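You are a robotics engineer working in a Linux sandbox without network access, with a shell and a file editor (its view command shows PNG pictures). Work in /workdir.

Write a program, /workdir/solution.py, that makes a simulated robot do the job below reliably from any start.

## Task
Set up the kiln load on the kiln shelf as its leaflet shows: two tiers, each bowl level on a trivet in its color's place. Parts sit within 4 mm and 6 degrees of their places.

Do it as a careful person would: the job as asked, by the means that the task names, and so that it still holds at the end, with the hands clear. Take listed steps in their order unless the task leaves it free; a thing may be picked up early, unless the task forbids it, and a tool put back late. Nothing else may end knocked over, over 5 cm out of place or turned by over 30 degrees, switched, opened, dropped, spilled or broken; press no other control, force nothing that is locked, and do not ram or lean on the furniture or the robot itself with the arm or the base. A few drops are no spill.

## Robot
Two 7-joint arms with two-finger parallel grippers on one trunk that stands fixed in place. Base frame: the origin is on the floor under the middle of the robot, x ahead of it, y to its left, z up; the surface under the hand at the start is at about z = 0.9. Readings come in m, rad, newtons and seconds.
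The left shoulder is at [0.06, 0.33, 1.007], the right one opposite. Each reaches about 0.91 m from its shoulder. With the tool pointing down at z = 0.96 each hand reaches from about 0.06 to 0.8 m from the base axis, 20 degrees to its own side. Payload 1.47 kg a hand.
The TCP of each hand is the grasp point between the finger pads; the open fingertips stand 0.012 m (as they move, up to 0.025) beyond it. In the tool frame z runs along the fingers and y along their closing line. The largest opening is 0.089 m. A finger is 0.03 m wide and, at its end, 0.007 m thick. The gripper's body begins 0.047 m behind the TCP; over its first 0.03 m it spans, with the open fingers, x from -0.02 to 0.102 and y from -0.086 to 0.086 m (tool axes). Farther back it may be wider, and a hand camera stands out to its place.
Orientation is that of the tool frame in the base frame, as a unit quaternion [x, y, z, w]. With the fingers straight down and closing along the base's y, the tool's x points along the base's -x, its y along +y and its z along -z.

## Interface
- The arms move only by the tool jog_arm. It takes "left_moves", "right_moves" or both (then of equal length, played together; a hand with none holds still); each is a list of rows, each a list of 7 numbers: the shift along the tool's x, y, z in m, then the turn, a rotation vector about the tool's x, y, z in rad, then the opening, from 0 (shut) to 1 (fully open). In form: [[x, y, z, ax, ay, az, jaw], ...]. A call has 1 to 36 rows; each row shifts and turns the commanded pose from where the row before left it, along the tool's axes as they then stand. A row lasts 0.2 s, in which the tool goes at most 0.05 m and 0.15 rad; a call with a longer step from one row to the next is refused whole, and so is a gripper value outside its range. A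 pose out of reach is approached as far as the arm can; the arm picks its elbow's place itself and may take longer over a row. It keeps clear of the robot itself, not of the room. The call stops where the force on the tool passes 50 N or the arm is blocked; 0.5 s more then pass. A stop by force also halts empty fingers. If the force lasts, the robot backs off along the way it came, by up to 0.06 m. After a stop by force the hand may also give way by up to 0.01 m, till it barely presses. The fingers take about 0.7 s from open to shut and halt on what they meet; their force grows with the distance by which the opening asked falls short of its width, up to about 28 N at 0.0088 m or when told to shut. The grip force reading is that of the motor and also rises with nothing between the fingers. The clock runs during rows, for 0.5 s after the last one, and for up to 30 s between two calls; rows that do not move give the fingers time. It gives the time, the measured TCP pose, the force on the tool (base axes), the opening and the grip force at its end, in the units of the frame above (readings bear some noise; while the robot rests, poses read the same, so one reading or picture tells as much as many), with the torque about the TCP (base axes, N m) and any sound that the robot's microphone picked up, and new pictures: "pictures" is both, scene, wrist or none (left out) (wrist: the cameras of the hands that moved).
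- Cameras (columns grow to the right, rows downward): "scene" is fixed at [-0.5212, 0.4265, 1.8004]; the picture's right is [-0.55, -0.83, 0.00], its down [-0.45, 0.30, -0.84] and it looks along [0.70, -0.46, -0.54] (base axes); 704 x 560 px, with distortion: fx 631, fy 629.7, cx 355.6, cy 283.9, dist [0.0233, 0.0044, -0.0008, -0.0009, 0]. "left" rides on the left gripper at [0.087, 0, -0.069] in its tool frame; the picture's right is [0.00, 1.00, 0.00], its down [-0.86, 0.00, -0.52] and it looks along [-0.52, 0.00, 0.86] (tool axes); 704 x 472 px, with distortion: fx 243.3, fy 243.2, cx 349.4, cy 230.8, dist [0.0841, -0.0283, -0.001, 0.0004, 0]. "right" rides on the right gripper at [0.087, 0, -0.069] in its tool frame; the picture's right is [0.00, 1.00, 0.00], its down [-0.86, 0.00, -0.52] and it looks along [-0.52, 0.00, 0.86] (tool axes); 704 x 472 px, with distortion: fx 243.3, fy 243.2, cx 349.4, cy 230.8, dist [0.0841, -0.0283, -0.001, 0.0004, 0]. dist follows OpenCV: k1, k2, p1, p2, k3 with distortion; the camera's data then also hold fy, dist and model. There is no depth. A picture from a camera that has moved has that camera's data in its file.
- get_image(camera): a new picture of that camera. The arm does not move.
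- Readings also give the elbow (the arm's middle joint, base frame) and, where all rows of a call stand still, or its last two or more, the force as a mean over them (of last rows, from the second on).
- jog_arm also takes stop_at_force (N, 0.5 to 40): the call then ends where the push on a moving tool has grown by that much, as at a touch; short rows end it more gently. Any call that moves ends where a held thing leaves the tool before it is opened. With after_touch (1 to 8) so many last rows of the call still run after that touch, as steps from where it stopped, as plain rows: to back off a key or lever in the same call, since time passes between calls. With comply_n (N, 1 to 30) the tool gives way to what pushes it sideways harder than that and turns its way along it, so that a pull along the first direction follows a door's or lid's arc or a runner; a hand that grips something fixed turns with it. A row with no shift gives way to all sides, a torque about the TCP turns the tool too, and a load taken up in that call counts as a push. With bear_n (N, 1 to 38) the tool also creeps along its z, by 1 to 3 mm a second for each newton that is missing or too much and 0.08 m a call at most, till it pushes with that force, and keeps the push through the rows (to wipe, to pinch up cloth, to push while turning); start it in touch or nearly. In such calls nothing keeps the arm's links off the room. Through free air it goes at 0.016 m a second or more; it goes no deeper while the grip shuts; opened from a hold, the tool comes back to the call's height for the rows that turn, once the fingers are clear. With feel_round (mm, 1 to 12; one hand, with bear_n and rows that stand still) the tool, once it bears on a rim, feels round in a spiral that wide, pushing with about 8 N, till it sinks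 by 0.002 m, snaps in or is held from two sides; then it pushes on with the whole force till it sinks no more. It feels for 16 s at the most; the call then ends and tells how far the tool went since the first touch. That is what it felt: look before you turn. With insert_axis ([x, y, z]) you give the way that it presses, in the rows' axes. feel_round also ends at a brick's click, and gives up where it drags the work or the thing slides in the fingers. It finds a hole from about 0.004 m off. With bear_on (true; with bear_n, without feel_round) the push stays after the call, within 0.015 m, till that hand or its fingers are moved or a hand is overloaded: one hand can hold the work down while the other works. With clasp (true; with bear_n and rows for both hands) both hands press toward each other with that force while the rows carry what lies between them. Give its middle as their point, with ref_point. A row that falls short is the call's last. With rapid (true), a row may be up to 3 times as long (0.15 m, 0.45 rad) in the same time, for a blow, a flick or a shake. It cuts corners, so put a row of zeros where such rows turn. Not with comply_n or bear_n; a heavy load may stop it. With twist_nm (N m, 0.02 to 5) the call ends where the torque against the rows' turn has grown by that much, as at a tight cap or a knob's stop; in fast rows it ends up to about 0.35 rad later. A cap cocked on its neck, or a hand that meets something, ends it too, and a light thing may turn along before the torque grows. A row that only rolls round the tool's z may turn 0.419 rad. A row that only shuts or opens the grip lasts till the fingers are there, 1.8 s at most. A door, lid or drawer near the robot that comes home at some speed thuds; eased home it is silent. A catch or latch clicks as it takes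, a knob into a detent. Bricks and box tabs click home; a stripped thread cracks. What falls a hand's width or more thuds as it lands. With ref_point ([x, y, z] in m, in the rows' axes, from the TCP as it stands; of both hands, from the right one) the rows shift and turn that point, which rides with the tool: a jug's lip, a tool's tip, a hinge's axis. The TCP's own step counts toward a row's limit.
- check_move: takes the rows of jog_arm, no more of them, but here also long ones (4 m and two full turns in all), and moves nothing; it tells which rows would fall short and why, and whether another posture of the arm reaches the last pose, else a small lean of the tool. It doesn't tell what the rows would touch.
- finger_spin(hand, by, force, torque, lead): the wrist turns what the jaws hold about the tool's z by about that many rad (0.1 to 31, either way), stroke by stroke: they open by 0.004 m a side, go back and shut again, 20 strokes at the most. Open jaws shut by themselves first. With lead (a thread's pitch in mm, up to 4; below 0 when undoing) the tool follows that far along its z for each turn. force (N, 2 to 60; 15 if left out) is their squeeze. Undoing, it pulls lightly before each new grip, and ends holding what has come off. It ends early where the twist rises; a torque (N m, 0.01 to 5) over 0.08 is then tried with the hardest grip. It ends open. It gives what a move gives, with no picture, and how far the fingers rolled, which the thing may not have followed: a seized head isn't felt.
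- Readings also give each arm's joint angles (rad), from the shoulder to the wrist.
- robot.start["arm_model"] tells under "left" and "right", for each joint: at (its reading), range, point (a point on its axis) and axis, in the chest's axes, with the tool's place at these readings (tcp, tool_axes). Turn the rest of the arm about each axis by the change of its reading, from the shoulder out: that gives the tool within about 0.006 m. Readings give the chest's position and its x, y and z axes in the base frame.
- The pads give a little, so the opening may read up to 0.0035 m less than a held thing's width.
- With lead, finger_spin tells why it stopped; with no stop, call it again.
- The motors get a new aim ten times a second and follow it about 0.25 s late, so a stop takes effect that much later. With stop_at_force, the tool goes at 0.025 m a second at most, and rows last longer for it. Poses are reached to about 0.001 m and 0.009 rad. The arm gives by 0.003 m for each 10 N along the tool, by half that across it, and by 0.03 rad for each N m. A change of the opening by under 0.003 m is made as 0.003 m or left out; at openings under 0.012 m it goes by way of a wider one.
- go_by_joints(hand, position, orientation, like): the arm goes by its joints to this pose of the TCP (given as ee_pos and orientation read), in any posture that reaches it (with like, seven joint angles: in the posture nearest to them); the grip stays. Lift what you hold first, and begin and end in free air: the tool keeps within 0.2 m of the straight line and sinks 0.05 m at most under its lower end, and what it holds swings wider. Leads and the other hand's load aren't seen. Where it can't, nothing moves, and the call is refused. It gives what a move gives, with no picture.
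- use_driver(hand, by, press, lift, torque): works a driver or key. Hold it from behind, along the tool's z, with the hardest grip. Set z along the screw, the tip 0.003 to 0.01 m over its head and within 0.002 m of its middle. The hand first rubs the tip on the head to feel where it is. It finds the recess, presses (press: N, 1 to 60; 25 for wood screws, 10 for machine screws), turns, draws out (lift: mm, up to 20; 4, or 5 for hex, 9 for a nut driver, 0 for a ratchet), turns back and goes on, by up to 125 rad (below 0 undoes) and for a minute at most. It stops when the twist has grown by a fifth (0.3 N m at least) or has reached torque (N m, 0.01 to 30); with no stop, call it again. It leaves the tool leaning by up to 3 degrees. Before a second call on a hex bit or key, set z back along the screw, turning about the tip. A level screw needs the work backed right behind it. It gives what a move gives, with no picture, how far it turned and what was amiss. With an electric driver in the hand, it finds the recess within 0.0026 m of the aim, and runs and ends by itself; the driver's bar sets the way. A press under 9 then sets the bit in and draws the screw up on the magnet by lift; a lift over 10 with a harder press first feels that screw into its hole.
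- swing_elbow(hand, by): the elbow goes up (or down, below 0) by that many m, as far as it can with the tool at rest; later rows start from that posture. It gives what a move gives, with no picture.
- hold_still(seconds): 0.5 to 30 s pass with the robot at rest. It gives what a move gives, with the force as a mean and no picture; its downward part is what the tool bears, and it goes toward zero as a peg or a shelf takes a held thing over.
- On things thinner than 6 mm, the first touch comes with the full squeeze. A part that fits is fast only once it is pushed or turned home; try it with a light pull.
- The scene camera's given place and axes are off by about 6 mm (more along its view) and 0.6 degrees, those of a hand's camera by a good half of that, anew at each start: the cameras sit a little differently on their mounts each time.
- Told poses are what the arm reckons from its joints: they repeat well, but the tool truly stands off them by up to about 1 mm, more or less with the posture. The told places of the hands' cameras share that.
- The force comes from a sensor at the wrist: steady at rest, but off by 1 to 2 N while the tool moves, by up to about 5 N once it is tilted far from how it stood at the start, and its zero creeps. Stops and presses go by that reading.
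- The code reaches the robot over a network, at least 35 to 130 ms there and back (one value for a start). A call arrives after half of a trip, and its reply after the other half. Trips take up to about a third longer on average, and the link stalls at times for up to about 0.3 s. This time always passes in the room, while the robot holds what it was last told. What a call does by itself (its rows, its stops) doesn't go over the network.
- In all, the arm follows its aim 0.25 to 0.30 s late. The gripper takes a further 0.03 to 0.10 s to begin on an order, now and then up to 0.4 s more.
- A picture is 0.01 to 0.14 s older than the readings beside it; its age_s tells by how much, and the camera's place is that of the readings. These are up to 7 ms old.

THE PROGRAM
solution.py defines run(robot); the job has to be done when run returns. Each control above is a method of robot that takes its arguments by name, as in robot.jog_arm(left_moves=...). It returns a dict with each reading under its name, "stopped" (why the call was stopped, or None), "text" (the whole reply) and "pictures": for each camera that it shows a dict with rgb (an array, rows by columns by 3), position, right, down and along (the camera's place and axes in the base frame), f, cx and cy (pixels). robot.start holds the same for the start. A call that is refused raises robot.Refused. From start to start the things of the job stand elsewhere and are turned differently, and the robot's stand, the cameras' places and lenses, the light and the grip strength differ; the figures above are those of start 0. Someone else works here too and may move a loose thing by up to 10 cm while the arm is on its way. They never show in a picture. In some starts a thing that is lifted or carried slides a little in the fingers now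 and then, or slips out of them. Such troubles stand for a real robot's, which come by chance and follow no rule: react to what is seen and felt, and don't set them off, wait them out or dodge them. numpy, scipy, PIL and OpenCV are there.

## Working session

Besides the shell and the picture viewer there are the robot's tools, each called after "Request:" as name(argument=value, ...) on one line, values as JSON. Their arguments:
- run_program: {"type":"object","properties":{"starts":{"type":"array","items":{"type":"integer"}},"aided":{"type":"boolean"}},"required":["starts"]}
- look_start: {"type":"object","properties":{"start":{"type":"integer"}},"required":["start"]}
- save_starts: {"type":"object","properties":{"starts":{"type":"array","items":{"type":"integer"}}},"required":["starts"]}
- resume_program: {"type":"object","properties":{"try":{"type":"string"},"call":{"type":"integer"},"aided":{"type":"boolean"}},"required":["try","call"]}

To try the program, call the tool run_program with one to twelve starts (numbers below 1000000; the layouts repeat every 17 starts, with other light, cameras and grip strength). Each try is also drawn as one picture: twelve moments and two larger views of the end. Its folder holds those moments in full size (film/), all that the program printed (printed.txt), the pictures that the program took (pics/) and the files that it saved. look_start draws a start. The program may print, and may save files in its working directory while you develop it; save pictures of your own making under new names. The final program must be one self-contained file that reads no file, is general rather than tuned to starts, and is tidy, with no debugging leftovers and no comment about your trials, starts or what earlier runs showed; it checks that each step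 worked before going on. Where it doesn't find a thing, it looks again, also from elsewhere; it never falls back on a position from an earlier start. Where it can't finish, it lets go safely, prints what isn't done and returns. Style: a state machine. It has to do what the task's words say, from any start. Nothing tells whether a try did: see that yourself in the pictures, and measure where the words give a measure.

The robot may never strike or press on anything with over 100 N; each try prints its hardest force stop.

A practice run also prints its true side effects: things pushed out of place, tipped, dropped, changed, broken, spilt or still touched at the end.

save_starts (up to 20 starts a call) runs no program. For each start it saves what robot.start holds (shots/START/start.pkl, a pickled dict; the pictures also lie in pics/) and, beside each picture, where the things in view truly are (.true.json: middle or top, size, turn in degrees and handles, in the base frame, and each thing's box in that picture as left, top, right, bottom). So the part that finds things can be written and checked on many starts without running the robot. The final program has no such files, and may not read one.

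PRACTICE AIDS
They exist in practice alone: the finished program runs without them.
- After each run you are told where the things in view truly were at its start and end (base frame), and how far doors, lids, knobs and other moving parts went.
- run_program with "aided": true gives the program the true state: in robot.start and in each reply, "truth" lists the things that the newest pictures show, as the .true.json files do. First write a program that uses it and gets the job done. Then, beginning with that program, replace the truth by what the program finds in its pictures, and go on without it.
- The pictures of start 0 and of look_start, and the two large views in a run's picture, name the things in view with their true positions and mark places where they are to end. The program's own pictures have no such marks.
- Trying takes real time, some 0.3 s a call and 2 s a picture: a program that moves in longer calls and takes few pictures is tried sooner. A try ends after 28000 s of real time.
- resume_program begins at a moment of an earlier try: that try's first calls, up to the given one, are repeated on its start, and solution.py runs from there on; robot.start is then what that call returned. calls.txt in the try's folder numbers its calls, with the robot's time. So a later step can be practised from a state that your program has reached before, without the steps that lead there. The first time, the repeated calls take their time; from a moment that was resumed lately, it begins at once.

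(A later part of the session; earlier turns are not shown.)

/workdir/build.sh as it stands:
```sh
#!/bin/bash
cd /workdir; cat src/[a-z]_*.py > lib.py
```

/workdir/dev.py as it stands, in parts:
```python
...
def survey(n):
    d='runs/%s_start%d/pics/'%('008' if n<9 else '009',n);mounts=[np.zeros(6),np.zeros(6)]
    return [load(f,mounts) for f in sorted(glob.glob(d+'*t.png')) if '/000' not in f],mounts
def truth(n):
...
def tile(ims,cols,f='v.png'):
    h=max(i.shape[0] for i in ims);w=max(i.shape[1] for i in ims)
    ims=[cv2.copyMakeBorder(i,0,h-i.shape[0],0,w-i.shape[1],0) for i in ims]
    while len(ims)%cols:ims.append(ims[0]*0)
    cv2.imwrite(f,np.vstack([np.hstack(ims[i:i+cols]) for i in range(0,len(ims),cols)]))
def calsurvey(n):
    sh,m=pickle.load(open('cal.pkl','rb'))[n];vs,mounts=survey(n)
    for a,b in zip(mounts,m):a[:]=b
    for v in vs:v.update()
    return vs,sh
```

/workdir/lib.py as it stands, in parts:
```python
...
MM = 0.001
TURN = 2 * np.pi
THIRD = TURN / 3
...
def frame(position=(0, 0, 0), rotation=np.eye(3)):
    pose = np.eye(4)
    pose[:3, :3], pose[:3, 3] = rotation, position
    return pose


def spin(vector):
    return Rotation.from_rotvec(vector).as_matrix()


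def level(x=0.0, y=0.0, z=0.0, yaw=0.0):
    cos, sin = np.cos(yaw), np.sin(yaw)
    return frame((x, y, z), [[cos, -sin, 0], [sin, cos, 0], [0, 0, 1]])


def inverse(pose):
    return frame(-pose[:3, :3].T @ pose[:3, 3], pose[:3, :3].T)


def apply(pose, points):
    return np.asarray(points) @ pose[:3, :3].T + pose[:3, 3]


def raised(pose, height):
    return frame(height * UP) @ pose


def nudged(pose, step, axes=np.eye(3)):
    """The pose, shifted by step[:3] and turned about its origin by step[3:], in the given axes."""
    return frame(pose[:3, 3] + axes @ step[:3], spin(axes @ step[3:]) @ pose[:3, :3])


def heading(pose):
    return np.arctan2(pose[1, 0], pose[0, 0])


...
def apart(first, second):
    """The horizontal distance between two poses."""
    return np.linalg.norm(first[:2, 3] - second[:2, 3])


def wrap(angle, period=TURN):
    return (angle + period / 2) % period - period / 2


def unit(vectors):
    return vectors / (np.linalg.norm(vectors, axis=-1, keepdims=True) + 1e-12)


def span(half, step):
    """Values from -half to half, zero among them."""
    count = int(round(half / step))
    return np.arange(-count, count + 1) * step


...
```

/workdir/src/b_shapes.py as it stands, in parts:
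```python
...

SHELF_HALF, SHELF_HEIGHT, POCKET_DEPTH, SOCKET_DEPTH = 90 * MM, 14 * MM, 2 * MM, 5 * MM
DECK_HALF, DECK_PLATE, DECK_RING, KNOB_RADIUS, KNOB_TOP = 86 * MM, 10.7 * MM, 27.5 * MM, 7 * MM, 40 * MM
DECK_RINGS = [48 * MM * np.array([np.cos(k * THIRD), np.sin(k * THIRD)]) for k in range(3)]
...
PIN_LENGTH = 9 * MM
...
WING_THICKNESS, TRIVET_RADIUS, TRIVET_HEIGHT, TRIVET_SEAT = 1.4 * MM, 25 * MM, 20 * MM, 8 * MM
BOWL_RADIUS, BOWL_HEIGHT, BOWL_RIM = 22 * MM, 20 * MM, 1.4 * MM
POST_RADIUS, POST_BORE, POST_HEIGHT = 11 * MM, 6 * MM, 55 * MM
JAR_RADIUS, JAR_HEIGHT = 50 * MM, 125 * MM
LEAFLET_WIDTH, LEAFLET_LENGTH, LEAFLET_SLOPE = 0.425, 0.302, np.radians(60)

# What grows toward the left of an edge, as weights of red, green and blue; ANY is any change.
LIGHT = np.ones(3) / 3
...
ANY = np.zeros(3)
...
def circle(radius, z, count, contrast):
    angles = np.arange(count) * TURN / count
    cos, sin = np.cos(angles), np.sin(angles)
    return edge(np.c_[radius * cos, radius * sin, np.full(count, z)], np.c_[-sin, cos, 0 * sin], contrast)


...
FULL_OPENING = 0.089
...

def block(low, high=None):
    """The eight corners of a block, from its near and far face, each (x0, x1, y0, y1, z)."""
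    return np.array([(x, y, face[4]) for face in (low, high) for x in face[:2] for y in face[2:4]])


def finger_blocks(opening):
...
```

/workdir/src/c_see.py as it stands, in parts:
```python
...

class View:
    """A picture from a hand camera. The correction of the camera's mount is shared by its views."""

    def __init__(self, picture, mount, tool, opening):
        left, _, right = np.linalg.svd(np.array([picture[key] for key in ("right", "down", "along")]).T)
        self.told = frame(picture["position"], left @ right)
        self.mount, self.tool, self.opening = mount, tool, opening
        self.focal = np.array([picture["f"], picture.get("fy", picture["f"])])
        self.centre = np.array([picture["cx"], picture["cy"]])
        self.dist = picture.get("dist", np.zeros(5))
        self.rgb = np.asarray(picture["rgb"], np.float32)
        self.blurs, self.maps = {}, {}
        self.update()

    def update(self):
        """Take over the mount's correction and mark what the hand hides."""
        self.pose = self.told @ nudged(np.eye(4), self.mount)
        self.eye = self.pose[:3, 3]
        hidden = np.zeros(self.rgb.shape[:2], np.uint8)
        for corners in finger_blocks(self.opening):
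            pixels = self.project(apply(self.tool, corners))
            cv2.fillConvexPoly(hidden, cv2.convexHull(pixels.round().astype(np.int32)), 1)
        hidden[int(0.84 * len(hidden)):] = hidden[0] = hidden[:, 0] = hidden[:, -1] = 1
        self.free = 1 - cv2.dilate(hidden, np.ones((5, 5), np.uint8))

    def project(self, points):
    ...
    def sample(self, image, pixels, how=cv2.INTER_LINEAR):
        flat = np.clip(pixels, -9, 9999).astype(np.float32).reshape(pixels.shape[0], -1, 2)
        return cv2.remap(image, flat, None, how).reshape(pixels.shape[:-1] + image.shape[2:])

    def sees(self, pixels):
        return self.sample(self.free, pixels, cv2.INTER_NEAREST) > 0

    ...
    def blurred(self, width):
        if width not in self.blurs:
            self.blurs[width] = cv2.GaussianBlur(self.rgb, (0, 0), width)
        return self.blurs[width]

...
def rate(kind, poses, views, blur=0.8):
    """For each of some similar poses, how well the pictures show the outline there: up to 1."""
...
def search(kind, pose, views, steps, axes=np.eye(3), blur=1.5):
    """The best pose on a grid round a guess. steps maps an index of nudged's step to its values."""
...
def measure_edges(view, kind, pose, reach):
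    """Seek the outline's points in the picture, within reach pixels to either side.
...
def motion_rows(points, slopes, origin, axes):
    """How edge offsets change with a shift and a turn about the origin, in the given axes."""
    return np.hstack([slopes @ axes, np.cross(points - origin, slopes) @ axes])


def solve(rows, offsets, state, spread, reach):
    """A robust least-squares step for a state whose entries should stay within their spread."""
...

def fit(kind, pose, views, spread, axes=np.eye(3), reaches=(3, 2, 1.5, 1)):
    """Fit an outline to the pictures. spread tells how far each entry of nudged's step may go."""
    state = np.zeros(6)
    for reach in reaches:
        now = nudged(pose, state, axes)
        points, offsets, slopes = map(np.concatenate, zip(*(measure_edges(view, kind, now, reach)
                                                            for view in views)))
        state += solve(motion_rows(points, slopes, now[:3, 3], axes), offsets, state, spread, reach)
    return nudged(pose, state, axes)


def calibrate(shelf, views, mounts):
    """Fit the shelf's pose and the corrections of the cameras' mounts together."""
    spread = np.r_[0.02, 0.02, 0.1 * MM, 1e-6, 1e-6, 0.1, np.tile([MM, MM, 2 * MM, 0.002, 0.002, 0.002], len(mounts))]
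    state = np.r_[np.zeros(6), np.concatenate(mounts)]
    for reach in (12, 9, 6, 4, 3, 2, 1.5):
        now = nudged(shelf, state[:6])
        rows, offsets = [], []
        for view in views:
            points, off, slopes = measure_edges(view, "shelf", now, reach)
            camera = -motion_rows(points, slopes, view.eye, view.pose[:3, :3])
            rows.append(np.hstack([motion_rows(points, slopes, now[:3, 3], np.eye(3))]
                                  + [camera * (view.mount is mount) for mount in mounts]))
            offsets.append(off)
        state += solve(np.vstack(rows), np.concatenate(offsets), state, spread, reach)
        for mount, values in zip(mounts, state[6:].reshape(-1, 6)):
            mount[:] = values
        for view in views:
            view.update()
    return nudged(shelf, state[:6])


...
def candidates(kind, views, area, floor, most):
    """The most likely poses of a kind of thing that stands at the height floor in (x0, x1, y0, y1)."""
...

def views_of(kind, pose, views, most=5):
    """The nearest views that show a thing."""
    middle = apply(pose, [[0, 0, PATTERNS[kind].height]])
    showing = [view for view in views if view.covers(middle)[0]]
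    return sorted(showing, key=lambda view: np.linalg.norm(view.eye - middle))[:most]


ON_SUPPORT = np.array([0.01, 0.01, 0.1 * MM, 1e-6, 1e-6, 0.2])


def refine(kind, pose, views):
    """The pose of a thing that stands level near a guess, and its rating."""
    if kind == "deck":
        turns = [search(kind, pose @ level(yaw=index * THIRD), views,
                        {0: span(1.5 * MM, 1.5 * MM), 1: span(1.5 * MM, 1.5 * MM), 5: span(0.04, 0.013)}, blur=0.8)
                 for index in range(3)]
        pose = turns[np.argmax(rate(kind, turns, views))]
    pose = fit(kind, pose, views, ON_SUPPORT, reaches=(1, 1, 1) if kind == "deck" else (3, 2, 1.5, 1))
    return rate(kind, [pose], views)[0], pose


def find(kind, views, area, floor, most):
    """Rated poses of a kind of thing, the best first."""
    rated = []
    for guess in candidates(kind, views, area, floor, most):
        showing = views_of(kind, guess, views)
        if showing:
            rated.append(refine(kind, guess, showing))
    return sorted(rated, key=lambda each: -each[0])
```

```bash
cd /workdir
cd src; python - <<'E'
s=open('c_see.py').read()
i=s.index('ON_SUPPORT = ')
s=s[:i]+'''ON_SUPPORT = np.array([0.01, 0.01, 0.1 * MM, 1e-6, 1e-6, 0.2])
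LEAST_RATING = {"shelf": 0.55, "deck": 0.15, "trivet": 0.55, "bowl": 0.5, "post": 0.52, "jar": 0.48}


def best_views(kind, pose, views, most=3):
    """The views that show a thing best; in the others something may stand in the way."""
    return sorted(views, key=lambda view: -rate(kind, [pose], [view])[0])[:most]


def refine(kind, pose, views):
    """The rating and pose of a thing that stands level near a guess."""
    if kind == "deck":
        steps = {0: span(3 * MM, 1.5 * MM), 1: span(3 * MM, 1.5 * MM), 5: span(0.04, 0.013)}
        turns = [search(kind, pose @ level(yaw=index * THIRD), views[:2], steps, blur=0.8) for index in range(3)]
        pose = turns[np.argmax(rate(kind, turns, views))]
    elif kind == "shelf":
        pose = fit(kind, pose, views, ON_SUPPORT, reaches=(8, 5, 3))
        turns = [pose @ level(yaw=index * TURN / 4) for index in range(4)]
        pose = turns[np.argmax(rate(kind, turns, views, blur=1.5))]
    pose = fit(kind, pose, views, ON_SUPPORT)
    return rate(kind, [pose], best_views(kind, pose, views))[0], pose


def find(kind, views, area, floor, most):
    """Ratings and poses of the things of a kind in an area, the best first."""
    found = []
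    for guess in candidates(kind, views, area, floor, most):
        showing = views_of(kind, guess, views)
        if showing:
            found.append(refine(kind, guess, showing))
    return sorted((each for each in found if each[0] > LEAST_RATING[kind]), key=lambda each: -each[0])


def find_leaflet(views):
    guess = level(0.72, 0.05, TABLE + 5 * MM)
    pose = search("leaflet", guess, views, {0: span(0.18, 6 * MM), 1: span(0.33, 12 * MM)}, blur=3)
    pose = fit("leaflet", pose, views, ON_SUPPORT, reaches=(8, 5, 3, 2))
    return pose if rate("leaflet", [pose], views)[0] > 0.4 else None


def tints(view, points):
    """Red and blue against green, as logarithms, at those of the points that the view shows."""
    pixels = view.project(points)
    colours = np.log(view.sample(view.blurred(0.8), pixels)[view.sees(pixels)] + 5)
    return colours[:, [0, 2]] - colours[:, [1]]


def colour_of(pose, views):
    """The name of a bowl's colour, or None where it is none of the leaflet's."""
    inside = apply(pose, [(x, y, BOWL_HEIGHT) for x, y in product(span(12 * MM, 3 * MM), repeat=2)])
    seen = np.vstack([tints(view, inside) - view.camera.grey for view in best_views("bowl", pose, views)])
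    if len(seen) == 0:
        return None
    misses = {name: np.linalg.norm(np.median(seen, 0) - tint) for name, tint in TINTS.items()}
    name = min(misses, key=misses.get)
    return name if misses[name] < 0.17 else None

'''
s=s.replace('''class View:
    """A picture from a hand camera. The correction of the camera's mount is shared by its views."""

    def __init__(self, picture, mount, tool, opening):''','''class Camera:
    """What is learnt about a hand camera: how it truly sits, and the tint that it gives to grey."""

    def __init__(self):
        self.mount, self.grey = np.zeros(6), np.zeros(2)


class View:
    """A picture from a hand camera."""

    def __init__(self, picture, camera, tool, opening):''')
s=s.replace("self.mount, self.tool, self.opening = mount, tool, opening","self.camera, self.tool, self.opening = camera, tool, opening")
s=s.replace("nudged(np.eye(4), self.mount)","nudged(np.eye(4), self.camera.mount)")
i=s.index('def calibrate');j=s.index('# ----',i)
s=s[:i]+'''def calibrate(shelf, views, cameras):
    """Fit the shelf's pose and the corrections of the cameras' mounts together."""
    spread = np.r_[ON_SUPPORT, np.tile([MM, MM, 2 * MM, 0.002, 0.002, 0.002], len(cameras))]
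    state = np.r_[np.zeros(6), np.concatenate([camera.mount for camera in cameras])]
    for reach in (12, 9, 6, 4, 3, 2, 1.5):
        now = nudged(shelf, state[:6])
        rows, offsets = [], []
        for view in views:
            points, off, slopes = measure_edges(view, "shelf", now, reach)
            mount = -motion_rows(points, slopes, view.eye, view.pose[:3, :3])
            rows.append(np.hstack([motion_rows(points, slopes, now[:3, 3], np.eye(3))]
                                  + [mount * (view.camera is camera) for camera in cameras]))
            offsets.append(off)
        state += solve(np.vstack(rows), np.concatenate(offsets), state, spread, reach)
        for camera, values in zip(cameras, state[6:].reshape(-1, 6)):
            camera.mount = values.copy()
        for view in views:
            view.update()
    return nudged(shelf, state[:6])


'''+s[j:]
s=s.replace('''def fit(kind, pose, views, spread, axes=np.eye(3), reaches=(3, 2, 1.5, 1)):
    """Fit an outline to the pictures. spread tells how far each entry of nudged's step may go."""
    state = np.zeros(6)
    for reach in reaches:
''','''def fit(kind, pose, views, spread, axes=np.eye(3), reaches=(3, 2, 1.5, 1)):
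    """Fit an outline to the pictures. spread tells how far each entry of nudged's step may go."""
    state = np.zeros(6)
    for reach in reaches:
''')
s=s.replace("def views_of(kind, pose, views, most=5):","def views_of(kind, pose, views, most=6):")
open('c_see.py','w').write(s)
s=open('b_shapes.py').read()
s=s.replace('''SHELF_HALF, SHELF_HEIGHT,''','''TABLE = 0.900
SHELF_HALF, SHELF_HEIGHT,''',1)
s=s.replace('''# What grows toward''','''# Red and blue against green, as logarithms.
TINTS = {"green": (-0.27, -0.34), "blue": (-0.26, 0.36), "red": (0.64, -0.11), "yellow": (0.11, -0.64),
         "orange": (0.40, -0.52), "purple": (0.26, 0.31), "white": (0.0, -0.03)}

# What grows toward''')
s=s.replace("def block(low, high=None):","def block(low, high):")
s+='''
PALM_BLOCKS = [MM * corners for corners in (
    block((-20, 20, -52, 52, -47), (-38, 38, -52, 52, -77)),
    block((-38, 38, -52, 52, -77), (-38, 38, -52, 52, -150)),
    block((-61, -38, -25, 25, -80), (-61, -38, -25, 25, -118)),
    block((-45, 45, -45, 45, -150), (-45, 45, -45, 45, -290)),
    block((75, 105, -17, 17, -60), (75, 105, -17, 17, -100)),
    block((38, 105, -17, 17, -100), (38, 45, -17, 17, -125)))]


def skin(corners, step):
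    """Points on the faces of a block."""
    cube = corners.reshape(2, 2, 2, 3)
    sizes = [np.linalg.norm(np.diff(cube, axis=axis), axis=-1).max() for axis in range(3)]
    shares = np.array(list(product(*(np.linspace(0, 1, int(size / step) + 2) for size in sizes))))
    shares = shares[np.isin(shares, (0, 1)).any(1)]
    weights = np.stack([1 - shares, shares], -1)
    return np.einsum("ni,nj,nk,ijkd->nd", weights[:, 0], weights[:, 1], weights[:, 2], cube)


@lru_cache
def hand_points(opening):
    return np.vstack([skin(corners, 11 * MM) for corners in finger_blocks(opening)]
                     + [skin(corners, 20 * MM) for corners in PALM_BLOCKS])

'''
open('b_shapes.py','w').write(s)
E
cat > d_world.py <<'E'

# ------------------------------------------------------------------------------------------------
# The leaflet's plan and the things on the counter
# ------------------------------------------------------------------------------------------------

@dataclass(frozen=True, eq=False)
class Place:
    """Where a part belongs, in the frame of the shelf or the deck: x to the back, y to the left."""
    name: str
    kind: str
    base: str
    pose: np.ndarray
    colour: str = None


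def leaflet_plan():
    def tier(base, spots, floor):
        trivets = [Place(f"trivet for the {colour} bowl", "trivet", base, level(*spot, floor))
                   for colour, spot in spots.items()]
        bowls = [Place(f"{colour} bowl", "bowl", base, level(*spot, floor + TRIVET_SEAT), colour)
                 for colour, spot in spots.items()]
        return trivets + bowls

    corners = {"back left": (1, 1), "back right": (1, -1), "front left": (-1, 1), "front right": (-1, -1)}
    pockets = {colour: 33 * MM * np.array(corner)
               for colour, corner in zip(("red", "yellow", "green", "blue"), corners.values())}
    socket = SHELF_HEIGHT - SOCKET_DEPTH
    return (tier("shelf", pockets, SHELF_HEIGHT - POCKET_DEPTH)
            + [Place(f"{name} post", "post", "shelf", level(*72 * MM * np.array(corner), socket))
               for name, corner in corners.items()]
            + [Place("deck", "deck", "shelf", level(z=socket + POST_HEIGHT - PIN_LENGTH))]
            + tier("deck", dict(zip(("orange", "purple", "white"), DECK_RINGS)), DECK_PLATE))


PLAN = leaflet_plan()
COUNTS = {kind: sum(place.kind == kind for place in PLAN) for kind in ("deck", "post", "bowl", "trivet")}
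PERIODS = {"trivet": THIRD, "deck": TURN}

# Upright prisms: middle along x, half length, half width, rounding, height, and rise along x.
LEAFLET_DEPTH = LEAFLET_LENGTH * np.cos(LEAFLET_SLOPE)
SOLIDS = {"shelf": [(0, SHELF_HALF, SHELF_HALF, 0, SHELF_HEIGHT, 0)],
          "deck": [(0, DECK_HALF, DECK_HALF, 0, DECK_PLATE + 2.5 * MM, 0), (0, 0, 0, KNOB_RADIUS, KNOB_TOP, 0)],
          "trivet": [(0, 0, 0, TRIVET_RADIUS, TRIVET_HEIGHT, 0)],
          "bowl": [(0, 0, 0, BOWL_RADIUS, BOWL_HEIGHT, 0)],
          "post": [(0, 0, 0, POST_RADIUS, POST_HEIGHT, 0)],
          "jar": [(0, 0, 0, JAR_RADIUS + MM, JAR_HEIGHT + MM, 0)],
          "leaflet": [(LEAFLET_DEPTH / 2, LEAFLET_DEPTH / 2, LEAFLET_WIDTH / 2, 3 * MM,
                       LEAFLET_DEPTH / 2 * np.tan(LEAFLET_SLOPE) + 3 * MM, np.tan(LEAFLET_SLOPE))]}


@dataclass(eq=False)
class Thing:
    kind: str
    pose: np.ndarray
    colour: str = None
    place: Place = None


@lru_cache
def part_points(kind):
    """Points on the underside of a part, as wide as the part."""
    _, half, _, radius, _, _ = SOLIDS[kind][0]
    if half:
        return np.array([(x, y, 0) for x, y in product(np.linspace(-half, half, 11), repeat=2)])
    return np.vstack([circle(share * radius, 0, 12, ANY)[:, :3] for share in (0.4, 1)])


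class Obstacles:
    """Things as prisms that reach down to the counter: what is clear stays clear on the way up."""

    def __init__(self, things, above=0.0):
        rows = [(*apply(thing.pose, (middle, 0, 0))[:2], heading(thing.pose), length, width, rounding,
                 thing.pose[2, 3] + height, rise)
                for thing in things for middle, length, width, rounding, height, rise in SOLIDS[thing.kind]]
        self.rows = np.array([row for row in rows if row[6] > above]).reshape(-1, 8)

    def gaps(self, points):
        """How far points lie beside and above each prism near them, and the prisms' steepness."""
        middle = points[:, :2].mean(0)
        radius = np.linalg.norm(points[:, :2] - middle, axis=1).max() + 0.03
        sizes = np.hypot(self.rows[:, 3], self.rows[:, 4]) + self.rows[:, 5]
        near = np.linalg.norm(self.rows[:, :2] - middle, axis=1) < radius + sizes
        x, y, yaw, length, width, rounding, top, rise = self.rows[near].T
        dx, dy = points[:, :1] - x, points[:, 1:2] - y
        ahead, aside = dx * np.cos(yaw) + dy * np.sin(yaw), dy * np.cos(yaw) - dx * np.sin(yaw)
        beside = np.hypot(np.maximum(np.abs(ahead) - length, 0), np.maximum(np.abs(aside) - width, 0)) - rounding
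        return beside, points[:, 2:] - top - rise * np.clip(ahead, -length, length), np.hypot(1, rise)

    def clearance(self, points):
        beside, above, steep = self.gaps(points)
        return np.hypot(np.maximum(beside, 0), np.maximum(above / steep, 0)).min(initial=0.03)

    def lift(self, points, margin):
        """How far points have to rise to be clear by a margin."""
        beside, above, steep = self.gaps(points)
        return (margin * steep - above)[beside < margin].max(initial=0.0)

E
cat > e_arm.py <<'E'

# ------------------------------------------------------------------------------------------------
# The arms
# ------------------------------------------------------------------------------------------------

class Stopped(Exception):
    """A move did not come to its end."""


def pointing(yaw=0.0, pitch=0.0):
    """The tool's axes, fingers down: the camera looks toward yaw, and pitch leans the tips that way."""
    return Rotation.from_euler("ZY", [yaw, -pitch]).as_matrix() @ np.diag([-1.0, 1.0, -1.0])


def tool_yaw(pose):
    return np.arctan2(-pose[0, 1], pose[1, 1])


def row_between(first, second):
    step = inverse(first) @ second
    return np.r_[step[:3, 3], Rotation.from_matrix(step[:3, :3]).as_rotvec()]


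def blend(first, second, share):
    step = share * row_between(first, second)
    return first @ frame(step[:3], spin(step[3:]))


class Arm:
    WRIST_REACH, WRIST_BEHIND, WRIST_ASIDE = 0.643, 0.247, 0.076

    def __init__(self, robot, side):
        self.robot, self.side = robot, side
        self.sign = 1 if side == "left" else -1
        self.shoulder = np.array([0.06, 0.33 * self.sign, 1.007])
        self.camera = Camera()
        self.read(robot.start)
        self.aim, self.asked, self.parked = self.pose, FULL_OPENING, False

    def read(self, reply):
        rotation = Rotation.from_quat(reply[f"{self.side}_orientation"]).as_matrix()
        self.pose = frame(reply[f"{self.side}_ee_pos"], rotation)
        self.opening = reply[f"{self.side}_opening"]
        self.joints = np.array(reply[f"{self.side}_joint angles"])
        self.reply = reply  # DEV

    def azimuth(self, pose):
        return np.arctan2(pose[1, 3] - self.shoulder[1], pose[0, 3] - self.shoulder[0])

    def twist(self, pose):
        """The last joint's turn from the middle of its range; it cannot pass half a turn."""
        return wrap(tool_yaw(pose) - self.azimuth(pose) - np.pi)

    def slack(self, pose):
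        """How much farther the arm could stretch."""
        along = pose[:3, 2]
        out = pose[:3, 3] - self.WRIST_BEHIND * along - self.shoulder
        wrist = out - self.WRIST_ASIDE * unit(out - (out @ along) * along)
        return self.WRIST_REACH - np.linalg.norm(wrist)

    def sweep(self, start, end):
        """Closely spaced poses from start to end, turning the way round that the last joint allows."""
        turn = self.twist(end) - self.twist(start) + wrap(self.azimuth(end) - self.azimuth(start))
        leans = [frame(rotation=level(yaw=-tool_yaw(pose))[:3, :3] @ pose[:3, :3]) for pose in (start, end)]
        shift = end[:3, 3] - start[:3, 3]
        count = 1 + int(max(np.linalg.norm(shift) / 0.03, np.hypot(turn, np.linalg.norm(row_between(*leans))) / 0.135))
        return [level(*(start[:3, 3] + share * shift), tool_yaw(start) + share * turn) @ blend(*leans, share)
                for share in np.arange(1, count + 1) / count]

    def row(self, step):
        return [*map(float, step), float(self.asked / FULL_OPENING)]

    def rows_to(self, poses, pace):
        """Rows that lead through the poses, with a pause where the way bends sharply."""
        rows, last, way = [], self.aim, np.zeros(3)
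        for pose in poses:
            step, shift = row_between(last, pose), pose[:3, 3] - last[:3, 3]
            if min(np.linalg.norm(way), np.linalg.norm(shift)) > 2 * MM and unit(way) @ unit(shift) < 0.6:
                rows += [self.row(np.zeros(6))] * 2
            count = 1 + int(max(np.linalg.norm(step[:3]) / pace, np.linalg.norm(step[3:]) / 0.14))
            between = [blend(last, pose, index / count) for index in range(count + 1)]
            rows += [self.row(row_between(*pair)) for pair in zip(between, between[1:])]
            last, way = pose, shift
        return rows

    def can_follow(self, poses):
        """Ask the robot whether it reaches all the poses from its present posture."""
        picked = [self.aim] + [poses[int(index)] for index in np.linspace(0, len(poses) - 1, min(36, len(poses)))]
        try:
            reply = self.robot.check_move(**{f"{self.side}_moves": [self.row(row_between(*pair))
                                                                    for pair in zip(picked, picked[1:])]})
        except self.robot.Refused as refusal:
            print("   refused", refusal)  # DEV
            return False
        if "fall short" in reply["text"]: print("   check:", reply["text"][:200])  # DEV
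        return "fall short" not in reply["text"]

    def jog(self, rows, aim, **options):
        """Play rows; tells why they were stopped, if they were."""
        self.parked = False
        for first in range(0, len(rows), 36):
            reply = self.robot.jog_arm(**{f"{self.side}_moves": rows[first:first + 36]}, pictures="none", **options)
            self.read(reply)
            if reply["stopped"] or "out of reach" in reply["text"]:
                self.aim = self.pose
                return reply["stopped"] or "out of reach"
        self.aim = aim
        return None

    def move(self, poses, opening=None, pace=0.045):
        self.asked = self.asked if opening is None else opening
        why = self.jog(self.rows_to(poses, pace) + [self.row(np.zeros(6))], poses[-1])
        if why:
            raise Stopped(why)

    def feel(self, pose, force, pace):
        """Go toward a pose; tells whether a touch ended the move."""
        return self.jog(self.rows_to([pose], pace), pose, stop_at_force=force) is not None

    def true_to(self, pose):
        """The aim that makes up for the arm's present lag behind its aim."""
        return frame(pose[:3, 3] + self.aim[:3, 3] - self.pose[:3, 3],
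                     self.aim[:3, :3] @ self.pose[:3, :3].T @ pose[:3, :3])

    def grip(self, opening):
        self.asked = opening
        self.jog([self.row(np.zeros(6))] * 2, self.aim)

    def look(self):
        reply = self.robot.get_image(camera=self.side)
        if f"{self.side}_ee_pos" in reply:
            self.read(reply)
        return View(reply["pictures"][self.side], self.camera, self.pose, self.opening)

    def unwind(self, pose):
        """Go by the joints to a pose in free air, with the elbow straight up."""
        like = [-self.sign * self.azimuth(pose), -0.5, 0, 1.8, 0, 1.3, self.sign * self.twist(pose)]
        self.read(self.robot.go_by_joints(hand=self.side, position=pose[:3, 3].tolist(), like=list(map(float, like)),
                                          orientation=Rotation.from_matrix(pose[:3, :3]).as_quat().tolist()))
        self.aim = self.pose

E
cat > f_plan.py <<'E'

# ------------------------------------------------------------------------------------------------
# Grasps and routes
# ------------------------------------------------------------------------------------------------

HOVER = 0.035
LOW_CLUTTER = 0.03
ALL_ROUND = np.arange(24) * TURN / 24
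THREE_WAYS = np.arange(3) * THIRD
APPROACH = {"trivet": 0.018, "bowl": 0.058, "post": 0.040, "deck": 0.034}
RELEASE = {"trivet": 0.014, "bowl": 0.054, "post": 0.034, "deck": 0.028}
WIDTHS = {"trivet": (0.0006, 0.004), "bowl": (0.039, 0.046), "post": (0.018, 0.024), "deck": (0.0105, 0.016)}


def grips(kind):
    """The ways to hold a part: a cost and the tool's pose in the part's frame."""
    def grip(on_part, on_tool, yaw, pitch):
        return frame(MM * np.array(on_part), pointing(yaw, pitch)) @ frame(-MM * np.array(on_tool))

    for pitch in (0, -0.15, 0.15, -0.3, 0.3, -0.45, 0.45):
        cost, dip = 6 * pitch ** 2, 15.5 * abs(np.sin(pitch))
        if kind == "trivet":
            if pitch > -0.4:
                yield cost, grip((20, 0, 4 + dip), (0, 0, 24.5), 0, pitch)
            yield cost + 4, grip((20, 0, 4 + dip), (0, 0, 24.5), np.pi, pitch)
        elif kind == "bowl":
            yield cost, grip((0, 0, 20), (np.interp(pitch, (-0.3, 0), (0, 5.5)), 0, 15), 0, pitch)
        elif kind == "post":
            yield cost, grip((0, 0, 45), (0, 0, 14.5), 0, pitch)
        elif abs(pitch) < 0.4:
            for yaw in ALL_ROUND:
                yield cost, grip((0, 0, 30 + dip / 2), (0, 0, 13), yaw, pitch)


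def like_poses(kind, pose, seated):
    """The poses that are as good as this one. On its trivet a bowl is held between the wings."""
    yaws = {"deck": [0], "trivet": THREE_WAYS, "bowl": THREE_WAYS if seated else ALL_ROUND, "post": ALL_ROUND}
    return [pose @ level(yaw=yaw) for yaw in yaws[kind]]


def shortfall(value, least, ample):
    """A cost that is nought from ample on, one at least, and endless under that."""
    return np.inf if value < least else max(0.0, (ample - value) / (ample - least)) ** 2


def pose_cost(arm, tool, points, obstacles):
    cost = (2 * shortfall(min(arm.slack(tool), arm.slack(raised(tool, HOVER))), 0.006, 0.04)
            + shortfall(np.pi - abs(arm.twist(tool)), 0.3, 0.8))
    if cost == np.inf:
        return cost
    return cost + 5 * shortfall(obstacles.clearance(apply(tool, points)), 3 * MM, 14 * MM)


def upper_hull(heights):
    """The lowest profile over the heights that has no dip."""
    hull = []
    for index, height in enumerate(heights):
        while len(hull) > 1 and ((heights[hull[-1]] - heights[hull[-2]]) * (index - hull[-2])
                                 <= (height - heights[hull[-2]]) * (hull[-1] - hull[-2])):
            hull.pop()
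        hull.append(index)
    return np.interp(np.arange(len(heights)), hull, heights[hull])


def route(arm, start, end, points, obstacles):
    """Poses from start to end, low but clear of everything, or None. points are in the tool frame."""
    def drawn_in(pose, distance):
        return frame(distance * unit(np.r_[arm.shoulder[:2] - pose[:2, 3], 0])) @ pose

    def height(pose, margin):
        placed = apply(pose, points)
        return pose[2, 3] + max(obstacles.lift(placed, margin), TABLE + LOW_CLUTTER + margin - placed[:, 2].min())

    for margin in (0.016, 0.008):
        options = []
        for first, second in ((0, 0), (0.08, 0), (0, 0.08), (0.08, 0.08), (0.16, 0), (0, 0.16), (0.16, 0.16)):
            corners = [start] + [drawn_in(start, first)] * (first > 0) + [drawn_in(end, second)] * (second > 0) + [end]
            poses = [start] + [pose for pair in zip(corners, corners[1:]) for pose in arm.sweep(*pair)]
            if min(pose[0, 3] for pose in poses) < min(0.24, start[0, 3], end[0, 3]) - MM:
                continue
            heights = upper_hull(np.array([height(pose, margin) for pose in poses]))
            poses = [raised(pose, z - pose[2, 3]) for pose, z in zip(poses, heights)]
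            if all(arm.slack(pose) > 0.003 and abs(arm.twist(pose)) < np.pi - 0.2 for pose in poses[1:] + [poses[0]] * (heights[0] > start[2, 3] + MM)):
                options.append((heights.max() + (first + second) / 3, poses + [end]))
                if heights.max() < max(heights[0], heights[-1]) + 0.02:
                    break
        if options:
            return min(options, key=lambda option: option[0])[1]
    return None


@dataclass(eq=False)
class Transfer:
    """A way to bring a part to a goal; place is None where the goal is a spot on the counter."""
    cost: float
    arm: Arm
    part: Thing
    grip: np.ndarray
    source: np.ndarray
    goal: np.ndarray
    place: Place


def around(things, part, pose):
    """What the hand has to keep clear of while it holds a part at a pose."""
    others = [thing for thing in things if thing is not part
              and not (part.kind == "bowl" and thing.kind == "trivet" and apart(thing.pose, pose) < 8 * MM)]
    return Obstacles(others, above=pose[2, 3] + 6 * MM)


def transfers(arms, things, part, goal, place):
    """All ways to bring a part to a goal with one grasp."""
    points = hand_points(APPROACH[part.kind])
    ends = [(like_poses(part.kind, part.pose, False), around(things, part, part.pose)),
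            (like_poses(part.kind, goal, place is not None), around(things, part, goal))]
    for arm, (cost, grip) in product(arms, grips(part.kind)):
        sources, goals = ([(each, pose) for pose in poses
                           if (each := pose_cost(arm, pose @ grip, points, obstacles)) < np.inf]
                          for poses, obstacles in ends)
        for (first, source), (second, target) in product(sources, goals):
            twists = [arm.twist(pose) for pose in (arm.aim, source @ grip, target @ grip)]
            turning = 0.05 * abs(twists[1] - twists[0]) + 0.1 * abs(twists[2] - twists[1])
            yield Transfer(cost + first + second + turning + 0.3 * arm.parked, arm, part, grip, source, target, place)

E
```

```text
(no output)
```

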